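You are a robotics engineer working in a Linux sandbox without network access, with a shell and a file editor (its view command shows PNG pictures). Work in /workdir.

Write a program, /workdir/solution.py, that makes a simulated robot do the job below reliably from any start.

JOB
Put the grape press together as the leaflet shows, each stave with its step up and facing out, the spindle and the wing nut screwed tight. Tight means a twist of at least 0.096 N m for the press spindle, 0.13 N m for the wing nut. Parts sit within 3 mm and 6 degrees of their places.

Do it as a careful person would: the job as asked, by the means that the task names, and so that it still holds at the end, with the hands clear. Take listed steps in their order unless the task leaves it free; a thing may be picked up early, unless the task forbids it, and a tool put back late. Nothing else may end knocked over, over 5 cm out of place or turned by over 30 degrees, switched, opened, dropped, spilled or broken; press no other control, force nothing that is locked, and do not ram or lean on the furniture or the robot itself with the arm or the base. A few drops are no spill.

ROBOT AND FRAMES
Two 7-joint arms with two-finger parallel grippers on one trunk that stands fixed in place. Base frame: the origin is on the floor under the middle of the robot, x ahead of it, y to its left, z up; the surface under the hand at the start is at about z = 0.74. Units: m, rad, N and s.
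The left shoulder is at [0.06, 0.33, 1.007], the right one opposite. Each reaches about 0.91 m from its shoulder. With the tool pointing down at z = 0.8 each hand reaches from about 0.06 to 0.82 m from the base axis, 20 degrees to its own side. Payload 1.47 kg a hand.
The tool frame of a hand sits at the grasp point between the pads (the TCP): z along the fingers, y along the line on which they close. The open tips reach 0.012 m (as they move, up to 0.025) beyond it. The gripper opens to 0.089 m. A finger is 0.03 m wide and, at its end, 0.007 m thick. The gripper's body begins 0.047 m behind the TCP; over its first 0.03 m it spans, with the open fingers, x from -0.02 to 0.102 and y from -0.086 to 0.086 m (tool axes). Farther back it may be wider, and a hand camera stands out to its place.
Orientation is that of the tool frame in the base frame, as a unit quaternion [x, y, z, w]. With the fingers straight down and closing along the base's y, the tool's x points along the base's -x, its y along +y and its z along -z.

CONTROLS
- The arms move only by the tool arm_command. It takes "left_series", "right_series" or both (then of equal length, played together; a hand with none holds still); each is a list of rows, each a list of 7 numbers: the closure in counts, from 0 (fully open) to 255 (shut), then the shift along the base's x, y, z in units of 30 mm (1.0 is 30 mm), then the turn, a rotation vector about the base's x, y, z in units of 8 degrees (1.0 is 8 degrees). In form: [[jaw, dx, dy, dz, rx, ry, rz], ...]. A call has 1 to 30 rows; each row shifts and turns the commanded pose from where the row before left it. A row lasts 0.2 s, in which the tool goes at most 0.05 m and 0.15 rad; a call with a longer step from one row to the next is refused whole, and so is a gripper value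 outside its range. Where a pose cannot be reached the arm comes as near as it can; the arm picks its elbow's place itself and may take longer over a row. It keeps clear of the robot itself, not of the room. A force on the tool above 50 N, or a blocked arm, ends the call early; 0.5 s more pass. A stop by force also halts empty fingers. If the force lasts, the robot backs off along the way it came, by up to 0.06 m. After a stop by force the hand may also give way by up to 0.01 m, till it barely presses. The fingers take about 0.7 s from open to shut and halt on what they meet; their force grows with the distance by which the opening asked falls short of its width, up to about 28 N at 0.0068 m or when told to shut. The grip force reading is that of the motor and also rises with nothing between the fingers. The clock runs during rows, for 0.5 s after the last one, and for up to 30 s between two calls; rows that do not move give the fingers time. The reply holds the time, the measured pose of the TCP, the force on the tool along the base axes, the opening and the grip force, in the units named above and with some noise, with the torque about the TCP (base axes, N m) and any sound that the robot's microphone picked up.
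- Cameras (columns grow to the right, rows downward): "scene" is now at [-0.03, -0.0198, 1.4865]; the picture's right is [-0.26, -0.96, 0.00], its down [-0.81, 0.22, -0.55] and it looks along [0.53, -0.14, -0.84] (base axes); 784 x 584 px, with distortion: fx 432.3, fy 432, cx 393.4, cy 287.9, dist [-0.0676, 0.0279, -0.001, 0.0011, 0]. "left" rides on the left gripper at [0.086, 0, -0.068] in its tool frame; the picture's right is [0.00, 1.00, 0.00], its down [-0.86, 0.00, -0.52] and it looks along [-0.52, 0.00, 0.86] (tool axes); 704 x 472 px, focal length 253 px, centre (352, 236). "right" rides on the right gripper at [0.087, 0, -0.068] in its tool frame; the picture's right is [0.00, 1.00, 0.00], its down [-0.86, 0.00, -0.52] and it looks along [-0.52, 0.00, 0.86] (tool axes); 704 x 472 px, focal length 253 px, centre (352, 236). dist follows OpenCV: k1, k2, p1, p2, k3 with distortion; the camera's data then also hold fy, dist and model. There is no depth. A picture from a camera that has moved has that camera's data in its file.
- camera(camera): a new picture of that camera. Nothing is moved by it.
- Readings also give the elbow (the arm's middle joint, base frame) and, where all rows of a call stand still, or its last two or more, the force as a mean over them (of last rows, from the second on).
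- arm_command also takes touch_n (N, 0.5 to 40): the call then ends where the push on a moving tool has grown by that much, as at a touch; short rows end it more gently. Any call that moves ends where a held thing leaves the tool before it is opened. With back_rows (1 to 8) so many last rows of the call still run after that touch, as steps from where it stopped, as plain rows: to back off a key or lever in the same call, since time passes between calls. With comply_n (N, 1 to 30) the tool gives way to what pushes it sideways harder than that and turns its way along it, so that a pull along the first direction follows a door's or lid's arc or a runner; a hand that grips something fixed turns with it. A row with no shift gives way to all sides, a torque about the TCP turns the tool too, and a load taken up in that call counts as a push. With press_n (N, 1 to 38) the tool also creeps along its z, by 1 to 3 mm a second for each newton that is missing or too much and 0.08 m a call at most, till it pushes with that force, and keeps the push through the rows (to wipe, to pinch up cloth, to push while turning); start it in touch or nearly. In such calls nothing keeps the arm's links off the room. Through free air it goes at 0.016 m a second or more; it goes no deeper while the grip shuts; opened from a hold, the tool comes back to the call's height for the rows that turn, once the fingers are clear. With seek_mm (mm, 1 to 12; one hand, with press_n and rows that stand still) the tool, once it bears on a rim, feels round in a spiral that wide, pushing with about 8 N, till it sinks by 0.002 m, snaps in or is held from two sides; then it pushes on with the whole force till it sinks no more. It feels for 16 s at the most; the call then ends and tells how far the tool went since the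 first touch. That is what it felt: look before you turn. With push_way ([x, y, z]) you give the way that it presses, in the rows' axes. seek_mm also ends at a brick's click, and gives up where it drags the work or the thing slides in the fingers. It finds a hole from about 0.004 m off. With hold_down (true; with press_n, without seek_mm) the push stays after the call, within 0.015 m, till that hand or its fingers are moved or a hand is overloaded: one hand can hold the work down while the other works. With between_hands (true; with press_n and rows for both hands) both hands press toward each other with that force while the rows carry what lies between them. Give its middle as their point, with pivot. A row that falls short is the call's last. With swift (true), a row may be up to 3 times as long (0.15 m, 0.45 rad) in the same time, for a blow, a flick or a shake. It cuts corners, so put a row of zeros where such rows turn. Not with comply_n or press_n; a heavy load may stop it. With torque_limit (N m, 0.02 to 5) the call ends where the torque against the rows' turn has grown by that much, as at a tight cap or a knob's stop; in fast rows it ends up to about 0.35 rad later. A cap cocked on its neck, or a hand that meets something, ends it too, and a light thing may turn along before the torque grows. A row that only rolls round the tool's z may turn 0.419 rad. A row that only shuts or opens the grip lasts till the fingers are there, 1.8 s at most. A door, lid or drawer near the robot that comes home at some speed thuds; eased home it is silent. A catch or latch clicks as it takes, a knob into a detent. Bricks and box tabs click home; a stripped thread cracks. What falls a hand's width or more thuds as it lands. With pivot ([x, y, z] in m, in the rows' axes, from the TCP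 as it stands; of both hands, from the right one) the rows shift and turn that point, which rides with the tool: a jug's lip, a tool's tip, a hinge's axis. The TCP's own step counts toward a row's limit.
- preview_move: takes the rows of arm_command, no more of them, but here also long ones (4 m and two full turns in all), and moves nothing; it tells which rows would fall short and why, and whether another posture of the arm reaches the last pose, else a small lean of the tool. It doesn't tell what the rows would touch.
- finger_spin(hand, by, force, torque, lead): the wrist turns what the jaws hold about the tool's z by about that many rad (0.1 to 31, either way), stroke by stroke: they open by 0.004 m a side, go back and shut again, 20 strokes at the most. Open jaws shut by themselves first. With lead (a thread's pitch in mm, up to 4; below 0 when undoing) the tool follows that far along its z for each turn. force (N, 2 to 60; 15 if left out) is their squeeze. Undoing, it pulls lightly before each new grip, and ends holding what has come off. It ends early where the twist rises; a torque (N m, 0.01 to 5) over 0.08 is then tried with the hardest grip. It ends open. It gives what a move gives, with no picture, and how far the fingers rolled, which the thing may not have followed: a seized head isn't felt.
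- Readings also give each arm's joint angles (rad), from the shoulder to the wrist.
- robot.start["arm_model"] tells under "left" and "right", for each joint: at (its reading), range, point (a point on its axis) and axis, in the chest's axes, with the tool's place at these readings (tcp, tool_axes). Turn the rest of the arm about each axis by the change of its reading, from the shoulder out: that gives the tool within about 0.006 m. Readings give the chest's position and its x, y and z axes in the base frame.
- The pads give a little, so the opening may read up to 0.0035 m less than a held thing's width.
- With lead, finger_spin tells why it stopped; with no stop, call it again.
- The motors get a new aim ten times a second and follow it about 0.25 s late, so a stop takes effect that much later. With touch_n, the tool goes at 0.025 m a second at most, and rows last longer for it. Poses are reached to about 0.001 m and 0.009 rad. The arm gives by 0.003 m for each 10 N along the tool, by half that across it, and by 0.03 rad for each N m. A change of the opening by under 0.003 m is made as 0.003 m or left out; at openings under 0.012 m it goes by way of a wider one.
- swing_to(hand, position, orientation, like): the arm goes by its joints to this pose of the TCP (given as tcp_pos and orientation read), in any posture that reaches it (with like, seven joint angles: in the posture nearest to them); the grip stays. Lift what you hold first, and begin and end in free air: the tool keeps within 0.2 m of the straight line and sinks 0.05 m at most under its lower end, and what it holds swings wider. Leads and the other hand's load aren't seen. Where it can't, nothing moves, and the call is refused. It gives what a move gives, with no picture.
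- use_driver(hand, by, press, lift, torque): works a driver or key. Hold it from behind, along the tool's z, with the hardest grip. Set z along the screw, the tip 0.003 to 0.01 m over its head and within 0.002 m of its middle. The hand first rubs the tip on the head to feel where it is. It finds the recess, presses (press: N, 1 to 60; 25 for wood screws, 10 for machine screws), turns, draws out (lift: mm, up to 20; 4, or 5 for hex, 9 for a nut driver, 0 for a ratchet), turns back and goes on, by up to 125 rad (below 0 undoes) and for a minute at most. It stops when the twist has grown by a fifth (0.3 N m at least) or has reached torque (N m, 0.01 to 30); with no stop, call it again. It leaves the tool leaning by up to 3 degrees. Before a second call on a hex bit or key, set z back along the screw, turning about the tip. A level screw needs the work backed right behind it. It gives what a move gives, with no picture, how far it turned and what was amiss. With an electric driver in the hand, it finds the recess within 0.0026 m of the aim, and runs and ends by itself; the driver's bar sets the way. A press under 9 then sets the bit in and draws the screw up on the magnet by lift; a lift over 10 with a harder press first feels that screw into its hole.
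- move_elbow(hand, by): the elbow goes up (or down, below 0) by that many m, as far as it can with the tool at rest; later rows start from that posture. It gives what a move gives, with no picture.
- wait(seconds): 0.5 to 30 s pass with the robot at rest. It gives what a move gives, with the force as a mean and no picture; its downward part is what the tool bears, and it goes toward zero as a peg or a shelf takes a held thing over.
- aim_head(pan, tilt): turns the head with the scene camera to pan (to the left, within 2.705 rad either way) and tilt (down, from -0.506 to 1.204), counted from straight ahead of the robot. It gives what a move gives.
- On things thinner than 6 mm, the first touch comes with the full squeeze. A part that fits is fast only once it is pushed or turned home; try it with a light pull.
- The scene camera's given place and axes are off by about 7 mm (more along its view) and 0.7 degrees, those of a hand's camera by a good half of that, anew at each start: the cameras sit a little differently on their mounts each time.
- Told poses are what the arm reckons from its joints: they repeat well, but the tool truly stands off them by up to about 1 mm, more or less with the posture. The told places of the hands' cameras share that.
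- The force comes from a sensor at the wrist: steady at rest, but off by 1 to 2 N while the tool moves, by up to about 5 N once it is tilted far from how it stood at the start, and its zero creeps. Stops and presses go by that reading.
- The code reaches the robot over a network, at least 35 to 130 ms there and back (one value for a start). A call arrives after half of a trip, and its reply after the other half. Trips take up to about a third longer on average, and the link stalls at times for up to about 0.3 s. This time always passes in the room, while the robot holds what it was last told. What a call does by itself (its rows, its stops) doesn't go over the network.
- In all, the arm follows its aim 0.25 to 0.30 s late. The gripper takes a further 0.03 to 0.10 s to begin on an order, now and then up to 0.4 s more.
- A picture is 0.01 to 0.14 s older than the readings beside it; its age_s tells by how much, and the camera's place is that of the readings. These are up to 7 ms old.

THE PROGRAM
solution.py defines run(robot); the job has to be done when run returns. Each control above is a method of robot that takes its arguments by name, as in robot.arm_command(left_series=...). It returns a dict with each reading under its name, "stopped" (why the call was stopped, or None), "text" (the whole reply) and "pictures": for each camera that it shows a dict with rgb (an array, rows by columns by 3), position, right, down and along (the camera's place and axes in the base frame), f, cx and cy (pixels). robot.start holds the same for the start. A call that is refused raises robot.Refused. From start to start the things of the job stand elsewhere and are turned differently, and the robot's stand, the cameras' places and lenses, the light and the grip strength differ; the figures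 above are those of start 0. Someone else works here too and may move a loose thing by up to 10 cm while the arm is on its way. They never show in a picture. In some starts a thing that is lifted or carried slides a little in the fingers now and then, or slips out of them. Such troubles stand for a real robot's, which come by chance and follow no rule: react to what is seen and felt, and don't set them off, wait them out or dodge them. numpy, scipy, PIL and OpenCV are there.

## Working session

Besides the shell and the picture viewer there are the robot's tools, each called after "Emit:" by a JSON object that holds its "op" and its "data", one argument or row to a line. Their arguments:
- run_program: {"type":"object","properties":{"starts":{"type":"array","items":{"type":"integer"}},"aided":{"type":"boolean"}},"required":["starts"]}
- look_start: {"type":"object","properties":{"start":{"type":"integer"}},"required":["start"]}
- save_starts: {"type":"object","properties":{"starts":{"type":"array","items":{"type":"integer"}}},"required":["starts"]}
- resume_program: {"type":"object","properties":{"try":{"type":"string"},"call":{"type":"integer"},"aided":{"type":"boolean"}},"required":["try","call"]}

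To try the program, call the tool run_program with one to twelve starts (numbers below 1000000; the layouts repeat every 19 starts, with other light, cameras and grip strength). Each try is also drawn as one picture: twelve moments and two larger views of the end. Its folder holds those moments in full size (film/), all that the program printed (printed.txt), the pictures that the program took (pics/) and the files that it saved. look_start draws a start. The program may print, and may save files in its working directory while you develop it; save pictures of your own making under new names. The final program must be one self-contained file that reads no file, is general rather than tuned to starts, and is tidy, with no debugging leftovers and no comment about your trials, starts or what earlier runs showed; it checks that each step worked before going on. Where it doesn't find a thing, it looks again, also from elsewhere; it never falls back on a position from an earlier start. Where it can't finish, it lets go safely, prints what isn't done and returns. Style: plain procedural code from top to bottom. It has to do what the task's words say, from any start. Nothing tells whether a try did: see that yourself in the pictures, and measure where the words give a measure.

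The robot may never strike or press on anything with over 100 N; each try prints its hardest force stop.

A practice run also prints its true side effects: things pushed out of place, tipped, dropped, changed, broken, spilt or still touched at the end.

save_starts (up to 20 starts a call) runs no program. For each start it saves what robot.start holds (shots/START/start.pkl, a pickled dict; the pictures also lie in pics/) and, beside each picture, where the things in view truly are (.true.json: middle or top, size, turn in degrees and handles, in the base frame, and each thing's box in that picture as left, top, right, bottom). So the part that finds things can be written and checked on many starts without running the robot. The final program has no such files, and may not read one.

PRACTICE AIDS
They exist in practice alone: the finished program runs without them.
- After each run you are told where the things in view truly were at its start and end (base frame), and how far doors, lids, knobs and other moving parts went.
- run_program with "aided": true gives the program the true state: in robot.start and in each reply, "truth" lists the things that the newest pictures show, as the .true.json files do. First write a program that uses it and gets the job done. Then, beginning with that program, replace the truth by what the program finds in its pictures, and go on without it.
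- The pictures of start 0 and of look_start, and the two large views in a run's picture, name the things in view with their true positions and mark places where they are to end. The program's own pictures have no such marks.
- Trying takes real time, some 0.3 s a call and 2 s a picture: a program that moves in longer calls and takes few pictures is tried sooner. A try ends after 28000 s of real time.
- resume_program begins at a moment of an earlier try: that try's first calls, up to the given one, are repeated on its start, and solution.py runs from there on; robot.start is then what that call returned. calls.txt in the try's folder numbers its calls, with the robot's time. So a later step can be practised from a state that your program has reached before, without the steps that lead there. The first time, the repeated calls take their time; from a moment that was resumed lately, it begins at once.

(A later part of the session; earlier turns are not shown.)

```bash
cd /workdir && ls -la . src dev runs && cat build.sh && cat src/10_head.py src/20_shapes.py
```

```text
.:
total 100
drwxr-xr-x  9 agent agent  4096 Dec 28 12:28 .
drwxr-xr-x 22 root  root   4096 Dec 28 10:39 ..
-rwxr-xr-x  1 agent agent   293 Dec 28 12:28 build.sh
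drwxr-xr-x  2 agent agent  4096 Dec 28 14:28 dev
drwxr-xr-x  4 agent agent  4096 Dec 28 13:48 old
drwxr-xr-x  2 agent agent  4096 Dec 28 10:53 pics
drwxr-xr-x 45 agent agent  4096 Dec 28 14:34 runs
drwxr-xr-x 21 agent agent  4096 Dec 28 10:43 shots
-rw-r--r--  1 agent agent 53435 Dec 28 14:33 solution.py
drwxr-xr-x  2 agent agent  4096 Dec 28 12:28 src
drwxr-xr-x  3 agent agent  4096 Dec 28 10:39 start0

dev:
total 188
drwxr-xr-x 2 agent agent  4096 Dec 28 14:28 .
drwxr-xr-x 9 agent agent  4096 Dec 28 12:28 ..
-rw-r--r-- 1 agent agent  2647 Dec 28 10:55 ba.py
-rw-r--r-- 1 agent agent  4163 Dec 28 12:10 cal.pkl
-rw-r--r-- 1 agent agent  1161 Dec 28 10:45 cam.py
-rw-r--r-- 1 agent agent  1248 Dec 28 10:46 e1.py
-rw-r--r-- 1 agent agent   456 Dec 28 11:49 e10.py
-rw-r--r-- 1 agent agent  2426 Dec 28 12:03 e11.py
-rw-r--r-- 1 agent agent  1547 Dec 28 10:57 e2.py
-rw-r--r-- 1 agent agent  1362 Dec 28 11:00 e3.py
-rw-r--r-- 1 agent agent  1179 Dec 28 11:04 e4.py
-rw-r--r-- 1 agent agent   761 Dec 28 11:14 e5.py
-rw-r--r-- 1 agent agent  1146 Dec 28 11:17 e6.py
-rw-r--r-- 1 agent agent  1813 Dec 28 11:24 e7.py
-rw-r--r-- 1 agent agent  1177 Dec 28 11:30 e8.py
-rw-r--r-- 1 agent agent   735 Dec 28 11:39 e9.py
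-rw-r--r-- 1 agent agent 23574 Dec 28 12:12 found.pkl
-rw-r--r-- 1 agent agent  6469 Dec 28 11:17 lib0.py
-rw-r--r-- 1 agent agent   327 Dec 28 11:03 m0.pkl
-rw-r--r-- 1 agent agent  2361 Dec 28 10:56 meas.py
-rw-r--r-- 1 agent agent   699 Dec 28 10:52 mont.py
-rw-r--r-- 1 agent agent  1164 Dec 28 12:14 rack.pkl
-rw-r--r-- 1 agent agent   530 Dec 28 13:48 resume.py
-rw-r--r-- 1 agent agent   299 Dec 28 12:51 sub.py
-rw-r--r-- 1 agent agent  6603 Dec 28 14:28 t.py
-rw-r--r-- 1 agent agent  1444 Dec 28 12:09 t1.py
-rw-r--r-- 1 agent agent  1060 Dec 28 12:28 t10.py
-rw-r--r-- 1 agent agent   338 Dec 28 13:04 t11.py
-rw-r--r-- 1 agent agent   708 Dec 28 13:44 t12.py
-rw-r--r-- 1 agent agent   927 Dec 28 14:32 t13.py
-rw-r--r-- 1 agent agent   427 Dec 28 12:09 t2.py
-rw-r--r-- 1 agent agent  1182 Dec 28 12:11 t3.py
-rw-r--r-- 1 agent agent  1267 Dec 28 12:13 t4.py
-rw-r--r-- 1 agent agent  2179 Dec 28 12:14 t5.py
-rw-r--r-- 1 agent agent   903 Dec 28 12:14 t6.py
-rw-r--r-- 1 agent agent  1215 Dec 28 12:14 t7.py
-rw-r--r-- 1 agent agent   672 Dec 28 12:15 t8.py
-rw-r--r-- 1 agent agent  3114 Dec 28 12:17 t9.py
-rw-r--r-- 1 agent agent  1136 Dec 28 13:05 x1.py

runs:
total 180
drwxr-xr-x 45 agent agent 4096 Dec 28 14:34 .
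drwxr-xr-x  9 agent agent 4096 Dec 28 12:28 ..
drwxr-xr-x  4 agent agent 4096 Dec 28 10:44 002_start0
drwxr-xr-x  4 agent agent 4096 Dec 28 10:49 003_start0
drwxr-xr-x  4 agent agent 4096 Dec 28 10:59 004_start0
drwxr-xr-x  4 agent agent 4096 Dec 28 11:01 005_start0
drwxr-xr-x  4 agent agent 4096 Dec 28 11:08 006_start0
drwxr-xr-x  4 agent agent 4096 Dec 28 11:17 007_start0
drwxr-xr-x  4 agent agent 4096 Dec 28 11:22 008_start0
drwxr-xr-x  4 agent agent 4096 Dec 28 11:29 009_start0
drwxr-xr-x  4 agent agent 4096 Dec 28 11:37 010_start0
drwxr-xr-x  4 agent agent 4096 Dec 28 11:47 011_start0
drwxr-xr-x  4 agent agent 4096 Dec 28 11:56 012_start0
drwxr-xr-x  4 agent agent 4096 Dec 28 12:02 013_start19
drwxr-xr-x  4 agent agent 4096 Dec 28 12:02 013_start21
drwxr-xr-x  4 agent agent 4096 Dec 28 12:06 014_start0
drwxr-xr-x  4 agent agent 4096 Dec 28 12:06 014_start26
drwxr-xr-x  4 agent agent 4096 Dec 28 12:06 014_start30
drwxr-xr-x  4 agent agent 4096 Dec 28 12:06 014_start35
drwxr-xr-x  4 agent agent 4096 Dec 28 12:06 014_start41
drwxr-xr-x  4 agent agent 4096 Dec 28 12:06 014_start9
drwxr-xr-x  4 agent agent 4096 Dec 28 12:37 015_start19
drwxr-xr-x  4 agent agent 4096 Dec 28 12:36 015_start21
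drwxr-xr-x  4 agent agent 4096 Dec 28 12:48 016_start0
drwxr-xr-x  4 agent agent 4096 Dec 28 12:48 016_start19
drwxr-xr-x  4 agent agent 4096 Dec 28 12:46 016_start21
drwxr-xr-x  4 agent agent 4096 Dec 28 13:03 017_start0
drwxr-xr-x  4 agent agent 4096 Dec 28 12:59 017_start19
drwxr-xr-x  4 agent agent 4096 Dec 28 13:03 017_start21
drwxr-xr-x  4 agent agent 4096 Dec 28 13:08 018_start0
drwxr-xr-x  4 agent agent 4096 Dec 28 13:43 019_start0
drwxr-xr-x  4 agent agent 4096 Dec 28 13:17 019_start9
drwxr-xr-x  4 agent agent 4096 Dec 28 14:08 020_start21
drwxr-xr-x  4 agent agent 4096 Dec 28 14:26 020_start57
drwxr-xr-x  4 agent agent 4096 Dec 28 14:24 020_start66
drwxr-xr-x  4 agent agent 4096 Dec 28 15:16 021_start77
drwxr-xr-x  4 agent agent 4096 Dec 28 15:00 021_start78
drwxr-xr-x  4 agent agent 4096 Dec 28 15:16 021_start79
drwxr-xr-x  4 agent agent 4096 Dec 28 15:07 021_start80
drwxr-xr-x  4 agent agent 4096 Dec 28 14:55 021_start81
drwxr-xr-x  4 agent agent 4096 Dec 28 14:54 021_start82
drwxr-xr-x  4 agent agent 4096 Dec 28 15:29 021_start83
drwxr-xr-x  4 agent agent 4096 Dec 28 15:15 021_start84
drwxr-xr-x  4 agent agent 4096 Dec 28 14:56 021_start86
drwxr-xr-x  4 agent agent 4096 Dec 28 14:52 021_start87

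src:
total 80
drwxr-xr-x 2 agent agent 4096 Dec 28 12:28 .
drwxr-xr-x 9 agent agent 4096 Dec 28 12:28 ..
-rw-r--r-- 1 agent agent 1879 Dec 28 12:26 10_head.py
-rw-r--r-- 1 agent agent 7713 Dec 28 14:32 20_shapes.py
-rw-r--r-- 1 agent agent 8841 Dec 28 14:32 30_vision.py
-rw-r--r-- 1 agent agent 6651 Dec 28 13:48 40_motion.py
-rw-r--r-- 1 agent agent 6356 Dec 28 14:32 50_find.py
-rw-r--r-- 1 agent agent 8693 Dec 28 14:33 60_handle.py
-rw-r--r-- 1 agent agent 8433 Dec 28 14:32 70_job.py
-rw-r--r-- 1 agent agent 4869 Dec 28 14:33 99_hook.py
#!/bin/bash
# build.sh dev|final
cd /workdir
if [ "$1" = final ]; then cat src/[1-8]*.py | grep -v "^ *groups=edges, \*\*facts)$" > /dev/null; python3 dev/final.py; else cat src/*.py > solution.py; fi
python3 -c "import ast;ast.parse(open('/workdir/solution.py').read())" && wc -l solution.py
"""Puts the grape press together in the order of its leaflet.

Parts are found by fitting their edges in the pictures of the hand cameras, and are set in by feel.
Lengths are in metres and angles in degrees. A pose is a 4 x 4 matrix in the base frame; a part's own
frame lies in the middle of its underside, with z up.
"""
import cv2
import numpy as np
from scipy.spatial.transform import Rotation

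robot = None
state = {}


class Trouble(Exception):
    """A step went wrong."""


# ---------------------------------------------------------------- poses

def pose_of(place=(0, 0, 0), yaw=0.0, pitch=0.0, roll=0.0):
    pose = np.eye(4)
    pose[:3, :3] = Rotation.from_euler("ZYX", [yaw, pitch, roll], degrees=True).as_matrix()
    pose[:3, 3] = place
    return pose


def nudge(step):
    """The pose for a shift and a rotation vector, six numbers in all."""
    pose = pose_of(step[:3])
    pose[:3, :3] = Rotation.from_rotvec(step[3:]).as_matrix()
    return pose


def shifted(pose, x=0.0, y=0.0, z=0.0):
    return pose_of((x, y, z)) @ pose


def aim(place, facing, lean=0.0):
    """A tool pose with the fingers down and the camera toward facing; with lean the fingers point that way too."""
    return pose_of(place, facing, -lean) @ np.diag([1, -1, -1, 1])


def carry(pose, points):
    return np.asarray(points, float) @ pose[:3, :3].T + pose[:3, 3]


def inverse(pose):
    return np.linalg.inv(pose)


def yaw_of(pose):
    return np.degrees(np.arctan2(pose[1, 0], pose[0, 0]))


def tilt_of(pose):
    return np.degrees(np.arccos(min(1.0, abs(pose[2, 2]))))


def wrap(angle, period=360.0):
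    return (angle + period / 2) % period - period / 2


def heading(angle):
    return np.array([np.cos(np.radians(angle)), np.sin(np.radians(angle)), 0.0])


def apart(a, b):
    """The level distance between two poses."""
    return np.linalg.norm(a[:2, 3] - b[:2, 3])


# ---------------------------------------------------------------- shapes of the parts

def polygon(apothem, sides=0, x=0.0, y=0.0, turn=0.0):
    """Corners of a regular polygon with a side facing along x; without a number of sides, of a circle."""
    sides = sides or max(12, int(apothem * 3000))
    angles = (np.arange(sides) + 0.5) * 2 * np.pi / sides + np.radians(turn)
    return np.c_[np.cos(angles), np.sin(angles)] * apothem / np.cos(np.pi / sides) + [x, y]


def rectangle(x0, x1, y0, y1, turn=0.0):
    return np.array([[x0, y0], [x1, y0], [x1, y1], [x0, y1]]) @ pose_of(yaw=turn)[:2, :2].T


def line(a, b):
    """Samples of a straight edge: rows of a point and the direction there."""
    a, b = np.array(a, float), np.array(b, float)
    length = np.linalg.norm(b - a)
    count = max(1, int(length / 0.002))
    along = (np.arange(count)[:, None] + 1) / (count + 1)
    return np.c_[a + along * (b - a), np.tile((b - a) / length, (count, 1))]


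def outline(corners, z):
    return np.vstack([line([*a, z], [*b, z]) for a, b in zip(corners, np.roll(corners, -1, axis=0))])


def ring(radius, z, sides=0, **where):
    return outline(polygon(radius, sides, **where), z)


def prism(corners, z0, z1):
    """A convex solid: rows of an outward normal and its offset."""
    sides = np.roll(corners, -1, axis=0) - corners
    normals = np.c_[sides[:, 1], -sides[:, 0]] / np.linalg.norm(sides, axis=1)[:, None]
    walls = np.c_[normals, np.zeros(len(corners)), (normals * corners).sum(1)]
    return np.vstack([walls, [0, 0, 1, z1], [0, 0, -1, -z0]])


def cylinder(radius, z0, z1):
    return prism(polygon(radius, 16), z0, z1)


def moved(pose, edges):
    return np.c_[carry(pose, edges[:, :3]), edges[:, 3:] @ pose[:3, :3].T]


def moved_solids(pose, solids):
    result = []
    for solid in solids:
        normals = solid[:, :3] @ pose[:3, :3].T
        result.append(np.c_[normals, solid[:, 3] + normals @ pose[:3, 3]])
    return result


def shape(name, edges, solids=(), yaws=(0,), **facts):
    """A part: its edges, a thinned set of them for searching, the solids that can hide them, and its turns."""
    thinned = [edge[np.linspace(0, len(edge) - 1, min(len(edge), 28)).astype(int)] for edge in edges]
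    return dict(name=name, edges=np.vstack(edges), sparse=np.vstack(thinned), solids=list(solids), yaws=list(yaws),
                groups=edges, **facts)


def joined(name, members):
    """One shape of several parts, each with its pose."""
    return shape(name, [moved(pose, part["edges"]) for part, pose in members],
                 [solid for part, pose in members for solid in moved_solids(pose, part["solids"])])


def pinch(x, z, facing, lean=0.0, turn=0.0):
    """A grip, as the pose of the point between the fingertips in the part's frame."""
    return pose_of(yaw=turn) @ aim((x, 0, z), facing, lean)


# A part's bulk is the room that it takes. Its width is the opening of the jaws that hold it by one of its grips.
ROUND = range(0, 360, 15)

BASE = shape(
    "press base",
    [ring(0.11185, 0.056), ring(0.10705, 0.056), ring(0.0138, 0.056), ring(0.0063, 0.056),
     ring(0.0024, 0.0695, y=0.0892), ring(0.0024, 0.0695, y=-0.0892)],
    bulk=cylinder(0.115, 0, 0.07))

DISC = shape(
    "drain disc",
    [ring(0.0618, 0.0027), ring(0.0204, 0.0155), ring(0.0152, 0.0155)],
    [cylinder(0.0204, 0, 0.0155), cylinder(0.0618, 0, 0.0027)],
    bulk=cylinder(0.062, 0, 0.016), width=0.0407, grips=[pinch(0, 0.0055, facing) for facing in ROUND])

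POCKET_HOOP = shape(
    "pocket hoop",
    [ring(0.0845, 0.022, 12), ring(0.0643, 0.022, 12),
     np.vstack([outline(rectangle(0.0675, 0.0805, -0.0145, 0.0145, turn), 0.022) for turn in range(0, 360, 30)]),
     np.vstack([line([x, side * 0.086, 0.022], [x, side * 0.101, 0.022])
                for x in (-0.0105, -0.0045, 0.0045, 0.0105) for side in (-1, 1)])],
    [prism(rectangle(0.0643, 0.0845, -0.021, 0.021, turn), 0, 0.022) for turn in range(0, 360, 30)],
    yaws=range(-90, 90, 5), bulk=cylinder(0.09, 0, 0.022), width=0.02,
    grips=[pinch(0.0744, 0.006, facing, turn=turn) for turn in (0, 30, 150, 180, 210, 330) for facing in (90, -90)])

STAVE_BODY, STAVE_TENON = rectangle(-0.00555, 0.00555, -0.01366, 0.01366), rectangle(-0.0056, 0.0009, -0.0116, 0.0116)
STAVE = shape(
    "stave",
    [outline(STAVE_TENON, 0.105), outline(STAVE_BODY, 0.0868), outline(STAVE_BODY, 0),
     np.vstack([line([*corner, 0], [*corner, 0.085]) for corner in STAVE_BODY]),
     np.vstack([line([*corner, 0.087], [*corner, 0.104]) for corner in STAVE_TENON])],
    [prism(STAVE_BODY, 0, 0.0868), prism(STAVE_TENON, 0.08, 0.105)],
    bulk=prism(STAVE_BODY, 0, 0.105), width=0.0118, grips=[pinch(0, 0.065, facing) for facing in (90, -90)])

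TOP_HOOP = shape(
    "top hoop",
    [ring(0.0805, 0.020), ring(0.0775, 0.020), ring(0.0805, 0.0015), ring(0.0775, 0.0005)],
    [prism(rectangle(0.0775, 0.0805, -0.008, 0.008, turn), 0, 0.020) for turn in range(0, 360, 10)],
    bulk=cylinder(0.081, 0, 0.02), width=0.004,
    grips=[pinch(0.0785, 0.009, facing, turn=turn) for turn in ROUND for facing in (90, -90)])

SPINDLE = shape(
    "spindle",
    [ring(0.00605, 0.1403), ring(0.006, 0)] + [line([0, y, 0.012], [0, y, 0.135]) for y in (0.008, -0.008)],
    [cylinder(0.0078, 0.010, 0.139), cylinder(0.006, 0, 0.010)],
    bulk=cylinder(0.008, 0, 0.1403), width=0.016, grips=[pinch(0, 0.120, facing) for facing in ROUND])

STAND = shape(
    "spindle's stand",
    [ring(0.026, 0.0465, 4), ring(0.0088, 0.0465), ring(0.00605, 0.1473)],
    [cylinder(0.008, 0, 0.145)], yaws=range(-45, 45, 6), bulk=cylinder(0.035, 0, 0.148))

EMPTY_STAND = shape("empty stand", [ring(0.026, 0.0465, 4)], bulk=cylinder(0.035, 0, 0.047))

PLATE = shape(
    "pressing plate",
    [ring(0.063, 0.014), ring(0.019, 0.056), ring(0.0088, 0.056)],
    [cylinder(0.019, 0, 0.056), cylinder(0.063, 0, 0.014)],
    bulk=cylinder(0.063, 0, 0.056), width=0.036, grips=[pinch(0, 0.046, facing) for facing in ROUND])

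BLOCK = shape(
    "block",
    [ring(0.025, 0.0283), ring(0.0093, 0.0283), ring(0.025, 0.0)], [cylinder(0.025, 0, 0.0283)],
    bulk=cylinder(0.025, 0, 0.0283), width=0.05,
    grips=[pinch(0, 0.014, facing, lean) for facing in ROUND for lean in (22, 32)])

NUT = shape(
    "wing nut",
    [ring(0.01417, 0.0252), ring(0.0088, 0.0252), ring(0.0208, 0.0023),
     np.vstack([line([end * x0, y, z0], [end * x1, y, z1]) for end in (1, -1) for y in (0.0037, -0.0037)
                for x0, z0, x1, z1 in ((0.016, 0.0264, 0.027, 0.0376), (0.027, 0.0376, 0.037, 0.0364))])],
    [cylinder(0.0142, 0, 0.0252)] + [prism(rectangle(x0, 0.038, -0.0037, 0.0037, turn), 0.008, z1)
                                     for x0, z1 in ((0.014, 0.026), (0.024, 0.032)) for turn in (0, 180)],
    yaws=range(-90, 90, 10), bulk=cylinder(0.04, 0, 0.038), width=0.0278,
    grips=[pinch(0, 0.008, facing) for facing in (-22.5, 157.5)])

SLOTS = [pose_of((x, y, 0.0054)) for x in (0.03, -0.03) for y in np.arange(-2.5, 3) * 0.05]


def rack_with(slots):
    """The rack with staves in these slots."""
    rails = [rectangle(0.0129, 0.0471, -0.1502, 0.1502, turn) for turn in (0, 180)]
    edges = [outline(rail, 0.0258) for rail in rails]
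    edges += [np.vstack([moved(SLOTS[slot], outline(corners, z)) for slot in slots[half::2]])
              for corners, z in ((STAVE_TENON, 0.105), (STAVE_BODY, 0.0868)) for half in range(min(2, len(slots)))]
    solids = [solid for slot in slots for solid in moved_solids(SLOTS[slot], STAVE["solids"])]
    return shape("stave rack", edges, solids + [prism(rail, 0, 0.0258) for rail in rails], yaws=range(90, 270, 2),
                 bulk=prism(rectangle(-0.048, 0.048, -0.151, 0.151), 0, 0.111 if slots else 0.026))
```

```bash
cd /workdir && cat src/30_vision.py src/40_motion.py
```

```text
# ---------------------------------------------------------------- seeing

def tip_depth(width):
    """How far the fingertips reach beyond the TCP at this opening."""
    return np.sqrt(0.055 ** 2 - (width / 2 - 0.009) ** 2) - 0.030


def finger_solids(width):
    tip, half = tip_depth(width), width / 2
    solids = [prism(rectangle(-0.03, 0.04, -0.1, 0.1), -0.1, -0.045)]
    for turn in (0, 180):
        solids.append(prism(rectangle(-0.018, 0.018, half - 0.0005, half + 0.011, turn), -0.06, tip + 0.002))
        solids.append(prism(rectangle(-0.020, 0.020, half - 0.0005, half + 0.020, turn), -0.06, tip - 0.014))
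        solids.append(prism(rectangle(-0.022, 0.022, half - 0.0005, 0.1, turn), -0.06, tip - 0.040))
    return solids


def told_camera(picture):
    pose = pose_of(picture["position"])
    pose[:3, :3] = Rotation.from_matrix(np.c_[picture["right"], picture["down"], picture["along"]]).as_matrix()
    return pose


def make_view(hand, picture, width):
    image = 255 * (np.asarray(picture["rgb"], np.float32) / 255) ** 0.7
    told = told_camera(picture)
    tool = told @ inverse(state[hand]["camera"])
    return dict(hand=hand, image=cv2.GaussianBlur(image, (0, 0), 0.6), told=told, tool=tool,
                f=picture["f"], centre=np.array([picture["cx"] - 0.5, picture["cy"] - 0.5]),
                solids=moved_solids(tool, finger_solids(width)))


def camera_of(view):
    return view["told"] @ nudge(state[view["hand"]]["mount"])


def project(view, points):
    local = carry(inverse(camera_of(view)), points)
    return local[..., :2] / np.maximum(local[..., 2:], 0.005) * view["f"] + view["centre"]


def project_edges(view, points, directions):
    """Pixels of edge samples, and the edges' unit normals in the picture."""
    pixels = project(view, points)
    along = project(view, points + directions * 1e-4) - pixels
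    return pixels, along[..., ::-1] * [1, -1] / (np.linalg.norm(along, axis=-1, keepdims=True) + 1e-9)


def in_picture(view, pixels):
    return ((pixels > 5) & (pixels < np.array(view["image"].shape[1::-1]) - 6)).all(-1)


def hidden(view, points, solids):
    """Which points have one of the solids between them and the camera."""
    rays = camera_of(view)[:3, 3] - points
    result = np.zeros(len(points), bool)
    for solid in solids:
        slope = rays @ solid[:, :3].T + 1e-12
        crossing = (solid[:, 3] - 0.0004 - points @ solid[:, :3].T) / slope
        enter = np.where(slope < 0, crossing, 0).max(1)
        leave = np.where(slope > 0, crossing, 1).min(1)
        result |= enter < leave
    return result


def edge_field(view):
    """Per pixel, the direction of the edge as a doubled angle, with a length near 1 on any clear edge."""
    if "field" not in view:
        gx, gy = (cv2.Sobel(view["image"], cv2.CV_32F, *order) / 8 for order in ((1, 0), (0, 1)))
        xx, yy, xy = (gx * gx).sum(2), (gy * gy).sum(2), (gx * gy).sum(2)
        scale = (xx + yy + cv2.GaussianBlur(xx + yy, (0, 0), 2)) / 2 + 25
        view["field"] = cv2.GaussianBlur(np.dstack([(xx - yy) / scale, 2 * xy / scale]), (0, 0), 0.8)
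    return view["field"]


def edge_scores(view, part, pose, places, solids=()):
    """How well the picture agrees with the edges of the part, turned as in pose, at each of the places."""
    edges = moved(pose, part["sparse"])
    edges = edges[~hidden(view, edges[:, :3], [*moved_solids(pose, part["solids"]), *solids])]
    to_camera, scores = inverse(camera_of(view)), []
    x, y, z, dx, dy, dz = moved(to_camera, edges).T.astype(np.float32)
    shifts = ((places - pose[:3, 3]) @ to_camera[:3, :3].T).astype(np.float32)
    f, cx, cy = np.float32([view["f"], *view["centre"]])
    for shift in np.array_split(shifts, len(places) // 300 + 1):
        depth = np.maximum(z + shift[:, 2:], 0.005)
        u, v = (x + shift[:, :1]) / depth, (y + shift[:, 1:2]) / depth
        du, dv = dx - u * dz, dy - v * dz
        seen = cv2.remap(edge_field(view), u * f + cx, v * f + cy, cv2.INTER_LINEAR)
        agreement = seen[..., 0] * (dv * dv - du * du) - seen[..., 1] * 2 * du * dv
        scores.append((agreement / (du * du + dv * dv + 1e-9)).sum(1) / max(10, len(edges)))
    return np.concatenate(scores)


def grid(centre, span, step, heights=(0.0,)):
    xs = np.arange(-round(span / step), round(span / step) + 1) * step
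    return np.stack(np.meshgrid(xs, xs, heights), -1).reshape(-1, 3) + centre


def search(view, part, poses, places, solids=()):
    """For each of the places, the best score among the turns of these poses, and which pose gave it."""
    scores = np.array([edge_scores(view, part, pose, places, solids) for pose in poses])
    return scores.max(0), scores.argmax(0)


def best_near(view, part, pose, span, heights=(0.0,), turns=(0.0,), solids=()):
    """The pose that agrees best with the picture, up to span from the given one."""
    poses, places = [pose @ pose_of(yaw=turn) for turn in turns], grid(pose[:3, 3], span, 0.001, heights)
    scores, which = search(view, part, poses, places, solids)
    return shifted(poses[which[scores.argmax()]], *(places[scores.argmax()] - pose[:3, 3]))


def match(view, part, pose, reach, solids=()):
    """Pairs the part's visible edge samples with edges of the picture up to reach pixels away."""
    edges = moved(pose, part["edges"])
    pixels, normals = project_edges(view, edges[:, :3], edges[:, 3:])
    blocking = [*view["solids"], *moved_solids(pose, part["solids"]), *solids]
    visible = in_picture(view, pixels) & ~hidden(view, edges[:, :3], blocking)
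    points, pixels, normals = part["edges"][visible, :3], pixels[visible], normals[visible]
    if not len(points):
        return dict(view=view, points=points, pixels=pixels, normals=normals, visible=0, close=0)
    steps = np.arange(-reach - 0.5, reach + 0.51, 0.25)
    probes = (pixels[:, None] + normals[:, None] * steps[:, None]).astype(np.float32)
    colours = cv2.remap(view["image"], probes[..., 0], probes[..., 1], cv2.INTER_CUBIC)
    contrast, steps = np.linalg.norm(colours[:, 4:] - colours[:, :-4], axis=2), steps[2:-2]
    before, here, after = contrast[:, :-2], contrast[:, 1:-1], contrast[:, 2:]
    worth = np.sqrt(here) * (here >= before) * (here > after) * (here > 5) * np.exp(-0.5 * (steps[1:-1] / reach) ** 2)
    best = np.arange(len(points)), worth.argmax(1)
    a, b, c = before[best], here[best], after[best]
    offsets = steps[1:-1][best[1]] + 0.125 * (a - c) / np.minimum(a - 2 * b + c, -1e-6)
    found = worth[best] > 0
    return dict(view=view, points=points[found], pixels=(pixels + normals * offsets[:, None])[found],
                normals=normals[found], visible=len(points), close=int((found & (abs(offsets) < 0.8)).sum()))


def solve(matches, start, change, slack, tolerance, tune=False):
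    """Refines the change of a pose, and with tune the camera's mount, to bring the edges onto their matches."""
    arm = state[matches[0]["view"]["hand"]]
    weight = 1 / np.r_[slack, MOUNT_SLACK if tune else [1e-9] * 6] ** 2
    for _ in range(5):
        pose = start @ nudge(change)
        normal, gradient = np.diag(weight), weight * np.r_[change, arm["mount"] * tune]
        for found in matches:
            view, points, normals = found["view"], found["points"], found["normals"]
            to_camera = inverse(camera_of(view)) @ pose
            local = carry(to_camera, points)
            flat = local[:, :2] / local[:, 2:]
            error = ((flat * view["f"] + view["centre"] - found["pixels"]) * normals).sum(1)
            pull = np.c_[normals, -(normals * flat).sum(1)] * view["f"] / local[:, 2:]
            own = pull @ to_camera[:3, :3]
            rows = np.c_[own, np.cross(points, own), -pull, -np.cross(local, pull)]
            trust = 1 / (1 + (error / tolerance) ** 2) / 0.6 ** 2
            normal += rows.T @ (rows * trust[:, None])
            gradient += rows.T @ (error * trust)
        step = -np.linalg.solve(normal, gradient)
        change = change + step[:6]
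        if tune:
            arm["mount"] = arm["mount"] + step[6:]
    return change


def fit(views, part, start, slack, solids=(), tune=False, reaches=(3, 2, 1.5, 1.5)):
    """Fits the part to the views. Gives its pose and the share of its visible edges that were seen there."""
    change = np.zeros(6)
    for reach in reaches:
        matches = [match(view, part, start @ nudge(change), reach, solids) for view in views]
        change = solve(matches, start, change, slack, reach / 4, tune)
    pose = start @ nudge(change)
    matches = [match(view, part, pose, 1.5, solids) for view in views]
    return pose, sum(m["close"] for m in matches) / max(30, sum(m["visible"] for m in matches))


MOUNT_SLACK = [0.004] * 3 + [0.01] * 3
LYING = [0.005, 0.005, 0.0003, 1e-5, 1e-5, 0.05]
PINCHED = [0.001, 0.0005, 0.002, 0.015, 0.005, 0.01]
FREE = [0.01] * 3 + [0.05] * 3


# ---------------------------------------------------------------- moving

HANDS = ("left", "right")
PARKS = dict(left=aim((0.30, 0.36, 1.10), 0), right=aim((0.30, -0.46, 1.10), 0))
FULL_OPENING = 0.0888


def call(control, **arguments):
    state["reading"] = getattr(robot, control)(**arguments)
    return state["reading"]


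def reading(hand, name):
    return np.array(state["reading"][f"{hand}_{name}"])


def tool(hand):
    pose = pose_of(reading(hand, "tcp_pos"))
    pose[:3, :3] = Rotation.from_quat(reading(hand, "orientation")).as_matrix()
    return pose


def hang(hand):
    """How far the hand and its load reach below the TCP."""
    load = state[hand]["load"]
    return max(0.025, 0.005 + inverse(load["held"])[2, 3]) if load else 0.025


def check_hold(hand):
    load = state[hand]["load"]
    if load and reading(hand, "grip_width") < 0.002:
        state[hand]["load"] = None
        raise Trouble(f"the {load['part']['name']} slipped out of the fingers")


def outward(hand, pose):
    """The level vector from the shoulder to the pose."""
    return (pose[:3, 3] - state[hand]["shoulder"]) * [1, 1, 0]


def bearing(hand, pose):
    return np.degrees(np.arctan2(*outward(hand, pose)[1::-1]))


def wrist_turn(hand, pose):
    """How far the camera is turned from the side of the hand that looks away from the shoulder."""
    x, y, _ = outward(hand, pose) @ pose[:3, :3]
    return np.degrees(np.arctan2(y, x))


def reaches(hand, pose):
    turn = wrist_turn(hand, pose)
    wrist = carry(pose, -0.076 * heading(turn) - [0, 0, 0.247])
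    return abs(turn) < 158 and 0.15 < np.linalg.norm(wrist - state[hand]["shoulder"]) < 0.636


def posture(hand, pose):
    """Joint angles for the pose with the elbow upright."""
    model = state[hand]["model"]
    first, last = model["axis"][0][2], -np.dot(model["axis"][6], model["tool_axes"][2])
    joints = np.radians([first * bearing(hand, pose), 0, 0, 110, 0, 75, last * wrist_turn(hand, pose)])
    for _ in range(15):
        link, points, axes = state["chest"], [], []
        for at, point, axis, joint in zip(model["at"], np.array(model["point"]), np.array(model["axis"]), joints):
            points.append(carry(link, point))
            axes.append(link[:3, :3] @ axis)
            link = link @ nudge(np.r_[point, axis * (joint - at)]) @ pose_of(-point)
        tcp = carry(link, model["tcp"])
        turn = Rotation.from_matrix(pose[:3, :3] @ np.array(model["tool_axes"]) @ link[:3, :3].T).as_rotvec()
        slopes = np.c_[np.cross(axes, tcp - points), axes].T * [1, 1, 0, 1, 1, 1, 1]
        step = slopes.T @ np.linalg.solve(slopes @ slopes.T + 1e-4 * np.eye(6), np.r_[pose[:3, 3] - tcp, turn])
        joints = joints + step / max(1, abs(step).max() / 0.4)
    return np.clip(joints, -3.05, 3.05)


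def swing(hand, pose):
    try:
        reply = call("swing_to", hand=hand, position=pose[:3, 3].tolist(), like=posture(hand, pose).tolist(),
                     orientation=Rotation.from_matrix(pose[:3, :3]).as_quat().tolist())
    except robot.Refused:
        raise Trouble(f"the {hand} arm can't get to {pose[:3, 3].round(2)}")
    state[hand].update(aim=tool(hand) if reply["stopped"] else pose, settled=False)
    check_hold(hand)
    if reply["stopped"]:
        raise Trouble(f"the {hand} arm was stopped on its way")


def play(hand, rows, **options):
    """Runs rows of a shift and a rotation vector, then rests. Tells whether they ran to their end."""
    series = [[state[hand]["jaw"], *np.divide(row[:3], 0.03).tolist(), *(np.degrees(row[3:]) / 8).tolist()]
              for row in [*rows, np.zeros(6), np.zeros(6)]]
    reply = call("arm_command", **{f"{hand}_series": series}, **options)
    start, total = state[hand]["aim"], np.sum([np.zeros(6), *rows], axis=0)
    if reply["stopped"] and total[:3].any():
        total *= np.clip((tool(hand) - start)[:3, 3] @ total[:3] / (total[:3] @ total[:3]), 0, 1)
    commanded = pose_of(start[:3, 3]) @ nudge(total) @ shifted(start, *-start[:3, 3])
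    if "now the measured one" in reply["text"] or abs(commanded - tool(hand)).max() > 0.03:
        commanded = tool(hand)
    state[hand].update(aim=commanded, settled=True)
    check_hold(hand)
    return not reply["stopped"]


def move(hand, goal, step=0.03, **options):
    """Moves the tool along a straight line. Tells whether it got there without being stopped."""
    start = state[hand]["aim"]
    change = np.r_[(goal - start)[:3, 3], Rotation.from_matrix(goal[:3, :3] @ start[:3, :3].T).as_rotvec()]
    count = min(28, int(max(np.linalg.norm(change[:3]) / step, np.linalg.norm(change[3:]) / 0.12)) + 1)
    return play(hand, [change / count] * count, **options)


def rise(hand, height, **options):
    return move(hand, shifted(state[hand]["aim"], z=height), **options)


def set_jaws(hand, width):
    state[hand]["jaw"] = int(np.clip(round(255 * (1 - width / FULL_OPENING)), 0, 255))
    play(hand, [np.zeros(6)])


def eased(hand, pose):
    """The pose, leant about the lowest point of the hand and its load as far as it takes to reach it."""
    pivot = pose[:3, 3] - [0, 0, hang(hand)]
    for lean in range(0, 46, 3):
        turn = np.radians(lean) * heading(bearing(hand, pose) - 90)
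        leant = nudge(np.r_[pivot, turn]) @ shifted(pose, *-pivot)
        if reaches(hand, leant):
            return leant
    return pose


def aloft(hand, pose):
    """The pose, raised so that the hand and its load pass over everything."""
    ceiling = max([0.89] + [thing["pose"][2, 3] + thing["part"]["bulk"][-2, 3] for thing in things_about()])
    return eased(hand, shifted(pose, z=max(0, ceiling + 0.025 + hang(hand) - pose[2, 3])))


def travel(hand, goal):
    """Takes the hand up, over everything and down to the goal. The other hand makes way first."""
    for other in HANDS:
        if other != hand and goal is not PARKS[hand] and apart(tool(other), PARKS[other]) > 0.01:
            travel(other, PARKS[other])
    state["last"] = hand
    start, goal = state[hand]["aim"], eased(hand, goal)
    if aloft(hand, start)[2, 3] > start[2, 3] + 0.005 and not move(hand, aloft(hand, start)):
        raise Trouble(f"the {hand} arm was stopped on its way up")
    if aloft(hand, goal)[2, 3] < goal[2, 3] + 0.005:
        swing(hand, goal)
        return
    swing(hand, aloft(hand, goal))
    if not move(hand, goal, step=0.015):
        raise Trouble(f"the {hand} arm was stopped on its way down")


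def look(hand):
    if not state[hand]["settled"]:
        call("wait", seconds=0.6)
        state[hand]["settled"] = True
    return make_view(hand, robot.camera(camera=hand)["pictures"][hand], float(reading(hand, "grip_width")))
```

```bash
cd /workdir && cat src/50_find.py src/60_handle.py
```

```text
# ---------------------------------------------------------------- finding the parts

# Places of the TCP from which the table is surveyed, counted from the press.
OUTLOOKS = [("right", -0.14, -0.36), ("right", -0.20, 0.02), ("left", -0.14, 0.36), ("left", 0.04, 0.30),
            ("right", -0.02, -0.24), ("right", -0.24, -0.24), ("left", -0.24, 0.22), ("left", -0.04, 0.46)]

# Wrist turn, lean, roll, shift toward the shoulder and across, and height of the views that calibrate a camera.
CALIBRATION_VIEWS = [(0, 0, 0, 0, 0, 0.206), (120, 0, 0, 0.02, 0.05, 0.196), (80, 0, 0, 0.08, -0.03, 0.196),
                     (90, 0, 22, 0, 0, 0.196), (0, 30, 0, 0.08, 0, 0.186), (-80, 0, 0, 0.08, 0.03, 0.196),
                     (-90, 25, 0, 0.03, 0.06, 0.186), (-120, 0, 0, 0.02, -0.05, 0.196)]


def things_about():
    """Every thing whose place is known, loose or built in."""
    return state["loose"] + [dict(part=part, pose=state["press"] @ seat) for part, seat in state["built"]]


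def solids_about(but=None):
    return [solid for thing in things_about() if thing is not but
            for solid in moved_solids(thing["pose"], thing["part"]["solids"])]


def gaps(points, but=None):
    """How far each point is from the nearest known thing."""
    result = np.full(len(points), 1.0)
    for thing in things_about():
        if thing is not but:
            bulk = moved_solids(thing["pose"], [thing["part"]["bulk"]])[0]
            result = np.minimum(result, (points @ bulk[:, :3].T - bulk[:, 3]).max(1))
    return result


def levelled(hand, pose):
    """The pose set on the table as this arm reckons it."""
    return pose_of((*pose[:2, 3], state[hand]["table"]), yaw_of(pose))


def refit(view, part, pose, span=0.005, solids=()):
    """Fits a part that stands up to span from the pose. Gives the pose and how much of the part was seen."""
    turns = np.arange(-4, 5) if len(part["yaws"]) > 1 else [0]
    return fit([view], part, best_near(view, part, pose, span, turns=turns, solids=solids), LYING, solids)


def scan(view, part, centre, span, but=None):
    """Searches the table up to span round the centre for the part. Gives the sightings with their worth."""
    places = grid(levelled(view["hand"], centre)[:3, 3], span, 0.003)
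    places = places[in_picture(view, project(view, places))]
    places = places[gaps(places + [0, 0, 0.001], but) > 0.01]
    sightings = []
    if len(places):
        poses = [pose_of(np.median(places, axis=0), yaw) for yaw in part["yaws"]]
        scores, which = search(view, part, poses, places)
        for _ in range(3):
            best = scores.argmax()
            scores[np.linalg.norm(places - places[best], axis=1) < 0.02] = -1
            pose, seen = refit(view, part, pose_of(places[best], part["yaws"][which[best]]), 0.004)
            score = edge_scores(view, part, pose, pose[None, :3, 3])[0]
            if seen > 0.6 and score > 0.42 and seen + score > 1.25:
                sightings.append((seen + score, pose))
    return sorted(sightings, key=lambda sighting: -sighting[0])


def survey(parts, first):
    """Looks over the table, first with one hand, till these parts are seen clearly, and notes where they are."""
    things = [dict(part=part, worth=0.0) for part in parts]
    for hand, x, y in sorted(OUTLOOKS, key=lambda outlook: outlook[0] != first):
        doubtful = [thing for thing in things if thing["worth"] < 1.4]
        if doubtful:
            travel(hand, aim(state["press"][:3, 3] + [x, y, 0.31], 0, 25))
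            view = look(hand)
        for thing in doubtful:
            for worth, pose in scan(view, thing["part"], view["tool"], 0.42, but=thing)[:1]:
                if not thing["worth"]:
                    state["loose"].append(thing)
                if worth > thing["worth"]:
                    thing.update(worth=worth, pose=pose)


def find(part):
    """The note on a loose thing. Where there is none, the table is searched again."""
    if not any(thing["part"] is part for thing in state["loose"]):
        survey([part], state["last"])
    for thing in state["loose"]:
        if thing["part"] is part:
            return thing
    raise Trouble(f"the {part['name']} wasn't found")


def forget(thing):
    state["loose"] = [other for other in state["loose"] if other is not thing]


def find_base():
    """The rough place of the press base, from a camera that isn't calibrated yet."""
    for x, y in ((0.42, -0.10), (0.42, -0.30), (0.40, 0.10), (0.55, -0.15)):
        travel("right", aim((x, y, 1.06), 0, 25))
        view = look("right")
        places = grid((x + 0.1, y, 0.74), 0.35, 0.003, (-0.008, 0, 0.008))
        places = places[in_picture(view, project(view, places))]
        place = places[search(view, BASE, [pose_of(np.median(places, axis=0))], places)[0].argmax()]
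        pose, seen = fit([view], BASE, pose_of(place), FREE)
        if seen > 0.55:
            return pose_of((*pose[:2, 3], 0.74))
    raise Trouble("the press base wasn't found")


def calibrate(hand):
    """Finds how the hand's camera sits on its mount, and the press's exact place, from views of the base."""
    press, views, matches = state["press"], [], []
    way, excess = bearing(hand, press), max(0, np.linalg.norm(outward(hand, press)) - 0.64)
    for turn, lean, roll, back, across, height in CALIBRATION_VIEWS:
        place = press[:3, 3] - heading(way) * (excess + back) + heading(way + 90) * across + [0, 0, height]
        travel(hand, aim(place, way + turn, lean) @ pose_of(roll=-roll))
        view = look(hand)
        pose = best_near(view, BASE, press, 0.022, np.arange(-0.012, 0.013, 0.003))
        pose = best_near(view, BASE, pose, 0.001, turns=range(-30, 31))
        pose, seen = fit([view], BASE, pose, FREE)
        if seen > 0.5:
            views.append(view)
            matches.append(match(view, BASE, pose, 1.5))
    if len(views) < 6:
        return False
    slack, change = [0.02, 0.02, 0.01, 1e-5, 1e-5, 0.3], np.zeros(6)
    for tolerance in (10, 1):
        change = solve(matches, press, change, slack, tolerance, tune=True)
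    pose, seen = fit(views, BASE, press @ nudge(change), slack, tune=True, reaches=(2, 1.5, 1.5))
    if seen < 0.6:
        state[hand]["mount"] = np.zeros(6)
        return False
    state["press"] = pose
    state[hand].update(press=pose, table=pose[2, 3])
    return True


# ---------------------------------------------------------------- handling a part

def hand_points(width):
    """Points on the outside of the hand at this opening, in the tool frame."""
    half, tip = width / 2, tip_depth(width)
    layers = [(-0.015, 0.015, half + 0.008, tip), (-0.018, 0.018, half + 0.02, tip - 0.025),
              (-0.04, 0.04, half + 0.045, -0.047), (0, 0.105, 0.03, -0.047)]
    return np.vstack([outline(rectangle(x0, x1, -y, y), z)[::4, :3] for x0, x1, y, z in layers])


def grip_pose(part, grip):
    """The pose of the tool in the part's frame."""
    return grip @ pose_of((0, 0, -tip_depth(part["width"])))


def ease(hand, pose, turn=0.0):
    """How easy a tool pose is: with the arm short, the wrist at this turn, and the camera kept over the table."""
    if not (reaches(hand, pose) and reaches(hand, shifted(pose, z=0.025))):
        return -np.inf
    camera = carry(pose, (0.1, 0, -0.05))
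    return -(np.linalg.norm(outward(hand, pose)) + abs(wrist_turn(hand, pose) - turn) / 2000
             + np.linalg.norm(camera[:2] - [0.3, state["press"][1, 3]]) / 2)


def best_seat(hand, held, seats, turn=0.0):
    """Of these equally good seats in the press, the easiest for a part that lies so in the tool frame."""
    return max(((ease(hand, state["press"] @ seat @ inverse(held), turn), seat) for seat in seats),
               key=lambda choice: choice[0])


def choose_grip(thing, part, pose, seats, hands=HANDS):
    """The hand and the grip with which the part at this pose is best taken to one of the seats."""
    points, best = hand_points(part["width"] + 0.016), (-np.inf, None, None)
    for hand in hands:
        for grip in (grip_pose(part, grip) for grip in part["grips"]):
            worth = ease(hand, pose @ grip)
            if worth > -np.inf:
                worth += 20 * min(0.02, gaps(carry(pose @ grip, points), but=thing).min())
                worth += best_seat(hand, inverse(grip), seats)[0]
            best = max(best, (worth, hand, grip), key=lambda choice: choice[0])
    return best[1:]


def sight(hand, thing, goal, opening):
    """Looks at a thing from over its grip and notes its exact pose. Gives the view, or None if it isn't there."""
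    travel(hand, shifted(goal, z=0.075))
    set_jaws(hand, opening)
    view = look(hand)
    pose, seen = refit(view, thing["part"], levelled(hand, thing["pose"]), 0.006, solids_about(but=thing))
    if seen > 0.45:
        thing["pose"] = pose
        return view
    sightings = scan(view, thing["part"], thing["pose"], 0.13, but=thing)
    if sightings:
        thing["pose"] = sightings[0][1]
    else:
        forget(thing)
    return None


def grasp(hand, part, pose, grip, depth=0.0):
    """Goes down round the part at this pose, shuts the jaws and lifts it, out of a hole of that depth."""
    goal = pose @ grip
    if not (move(hand, shifted(goal, z=0.04), step=0.015) and move(hand, shifted(goal, z=0.01), step=0.005, touch_n=4)
            and move(hand, goal, step=0.003, touch_n=4)):
        raise Trouble(f"the fingers struck something at the {part['name']}")
    error = inverse(tool(hand)) @ goal
    set_jaws(hand, 0)
    if abs(reading(hand, "grip_width") - part["width"]) > min(0.004, part["width"] / 2):
        raise Trouble(f"the {part['name']} isn't between the fingers")
    held = nudge([error[0, 3], 0, error[2, 3], 0, error[0, 2], 0]) @ inverse(grip)
    state[hand]["load"] = dict(part=part, held=held, home=state[hand]["aim"], depth=depth)
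    if not rise(hand, depth + 0.02, step=0.008):
        raise Trouble(f"the {part['name']} is stuck")


def let_go(hand):
    state[hand]["load"] = None
    set_jaws(hand, min(FULL_OPENING, reading(hand, "grip_width") + 0.01))
    rise(hand, 0.025, step=0.01)


def fetch(sought, seats, part=None, at=np.eye(4), depth=0.0):
    """Finds a loose thing and picks it up, or the part that stands at a place in it. Gives the hand and the thing."""
    part = part or sought
    for _ in range(6):
        thing = find(sought)
        hand, grip = choose_grip(thing, part, thing["pose"] @ at, seats)
        if hand is None:
            forget(thing)
            raise Trouble(f"the {part['name']} lies out of reach")
        if sight(hand, thing, thing["pose"] @ at @ grip, part["width"] + 0.02):
            grasp(hand, part, thing["pose"] @ at, grip, depth)
            return hand, thing
    raise Trouble(f"the {part['name']} wasn't seen clearly")


def see_load(view):
    """Notes how far the held part has slid and sagged in the fingers."""
    load = state[view["hand"]]["load"]
    tips = view["tool"] @ pose_of((0, 0, tip_depth(load["part"]["width"])))
    lie = inverse(tips) @ view["tool"] @ load["held"]
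    held, sags = joined("load", [(load["part"], lie)]), (0, 2) if abs(lie[1, 3]) > 0.03 else (0,)
    starts = [tips @ pose_of((x, 0, z), roll=sag * np.sign(lie[1, 3]))
              for x in np.arange(-2, 3) * 0.0025 for z in np.arange(7) * 0.0025 for sag in sags]
    pose, seen = max((fit([view], held, start, PINCHED) for start in starts),
                     key=lambda found: found[1] - 10 * np.linalg.norm((found[0] - tips)[:3, 3]))
    if seen > 0.55:
        load["held"] = inverse(view["tool"]) @ pose @ lie


def load_solids(view):
    load = state[view["hand"]]["load"]
    return moved_solids(view["tool"] @ load["held"], load["part"]["solids"]) if load else []


def see_press(view, solids=()):
    """Notes where the press stands, as this arm reckons it in its present posture."""
    arm, press, solids = state[view["hand"]], joined("press", state["built"]), [*load_solids(view), *solids]
    start = best_near(view, press, levelled(view["hand"], arm["press"]), 0.003, solids=solids)
    pose, seen = fit([view], press, start, [*LYING[:5], 0.003 if len(state["built"]) > 2 else 1e-5], solids)
    if seen < 0.4:
        raise Trouble("the press isn't where it was")
    state["press"] = arm["press"] = pose


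def goal_for(hand, seat):
    """The tool's pose for the held part to be in this seat."""
    return state["press"] @ seat @ inverse(state[hand]["load"]["held"])


def bring(hand, seat, entry):
    """Carries the held part over its seat and looks."""
    travel(hand, shifted(goal_for(hand, seat), z=entry + 0.03))
    view = look(hand)
    if state[hand]["load"]["part"] is not SPINDLE:
        see_load(view)
    see_press(view)


def set_in(hand, goal, entry, play):
    """Lowers the held part to the goal. Where it stops at the entry, that high over it, tries places round about.

    Gives the place that worked.
    """
    move(hand, shifted(goal, z=entry + 0.008), step=0.003, touch_n=3)
    for radius, angle in [(0, 0)] + [(radius, angle) for radius in (1, 2) for angle in range(0, 360, 60 // radius)]:
        spot = shifted(goal, *heading(yaw_of(goal) + 90 + angle) * radius * play)
        if radius:
            rise(hand, 0.006, step=0.004)
            move(hand, shifted(spot, z=tool(hand)[2, 3] - goal[2, 3]), step=0.003)
        move(hand, shifted(spot, z=max(entry - 0.008, -0.002)), step=0.001, touch_n=4)
        if not entry or tool(hand)[2, 3] < goal[2, 3] + entry - 0.005:
            move(hand, shifted(spot, z=-0.002), step=0.0015, touch_n=7)
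            return spot
    raise Trouble(f"the {state[hand]['load']['part']['name']} doesn't go in")


def confirm(hand, part, seat):
    """Checks in a picture that the part sits in its seat, and notes it as built in."""
    move(hand, eased(hand, shifted(state[hand]["aim"], z=0.05)))
    view = look(hand)
    see_press(view, moved_solids(state["press"] @ seat, part["solids"]))
    pose, seen = refit(view, part, state["press"] @ seat, 0.002, solids_about())
    if seen < 0.5 or apart(pose, state["press"] @ seat) > 0.003:
        raise Trouble(f"the {part['name']} isn't seen in its seat")
    state["built"].append((part, inverse(state["press"]) @ pose))


def seats_at(height, turns=ROUND):
    return [pose_of((0, 0, height), turn) for turn in turns]


def put_on(part, seats, entry, play, short=0.0):
    """Puts a part into its seat. The hand can't follow it the last short way."""
    hand, thing = fetch(part, seats)
    seat = best_seat(hand, state[hand]["load"]["held"], seats)[1]
    bring(hand, seat, entry)
    set_in(hand, shifted(goal_for(hand, seat), z=short), entry - short, play)
    forget(thing)
    let_go(hand)
    confirm(hand, part, seat)


def free_hand(hand):
    """Puts back what the hand holds, where it came from, and opens it."""
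    load = state[hand]["load"]
    if load:
        travel(hand, shifted(load["home"], z=load["depth"] + 0.03))
        set_in(hand, load["home"], load["depth"], 0.0012)
    if state[hand]["jaw"] == 255:
        let_go(hand)
```

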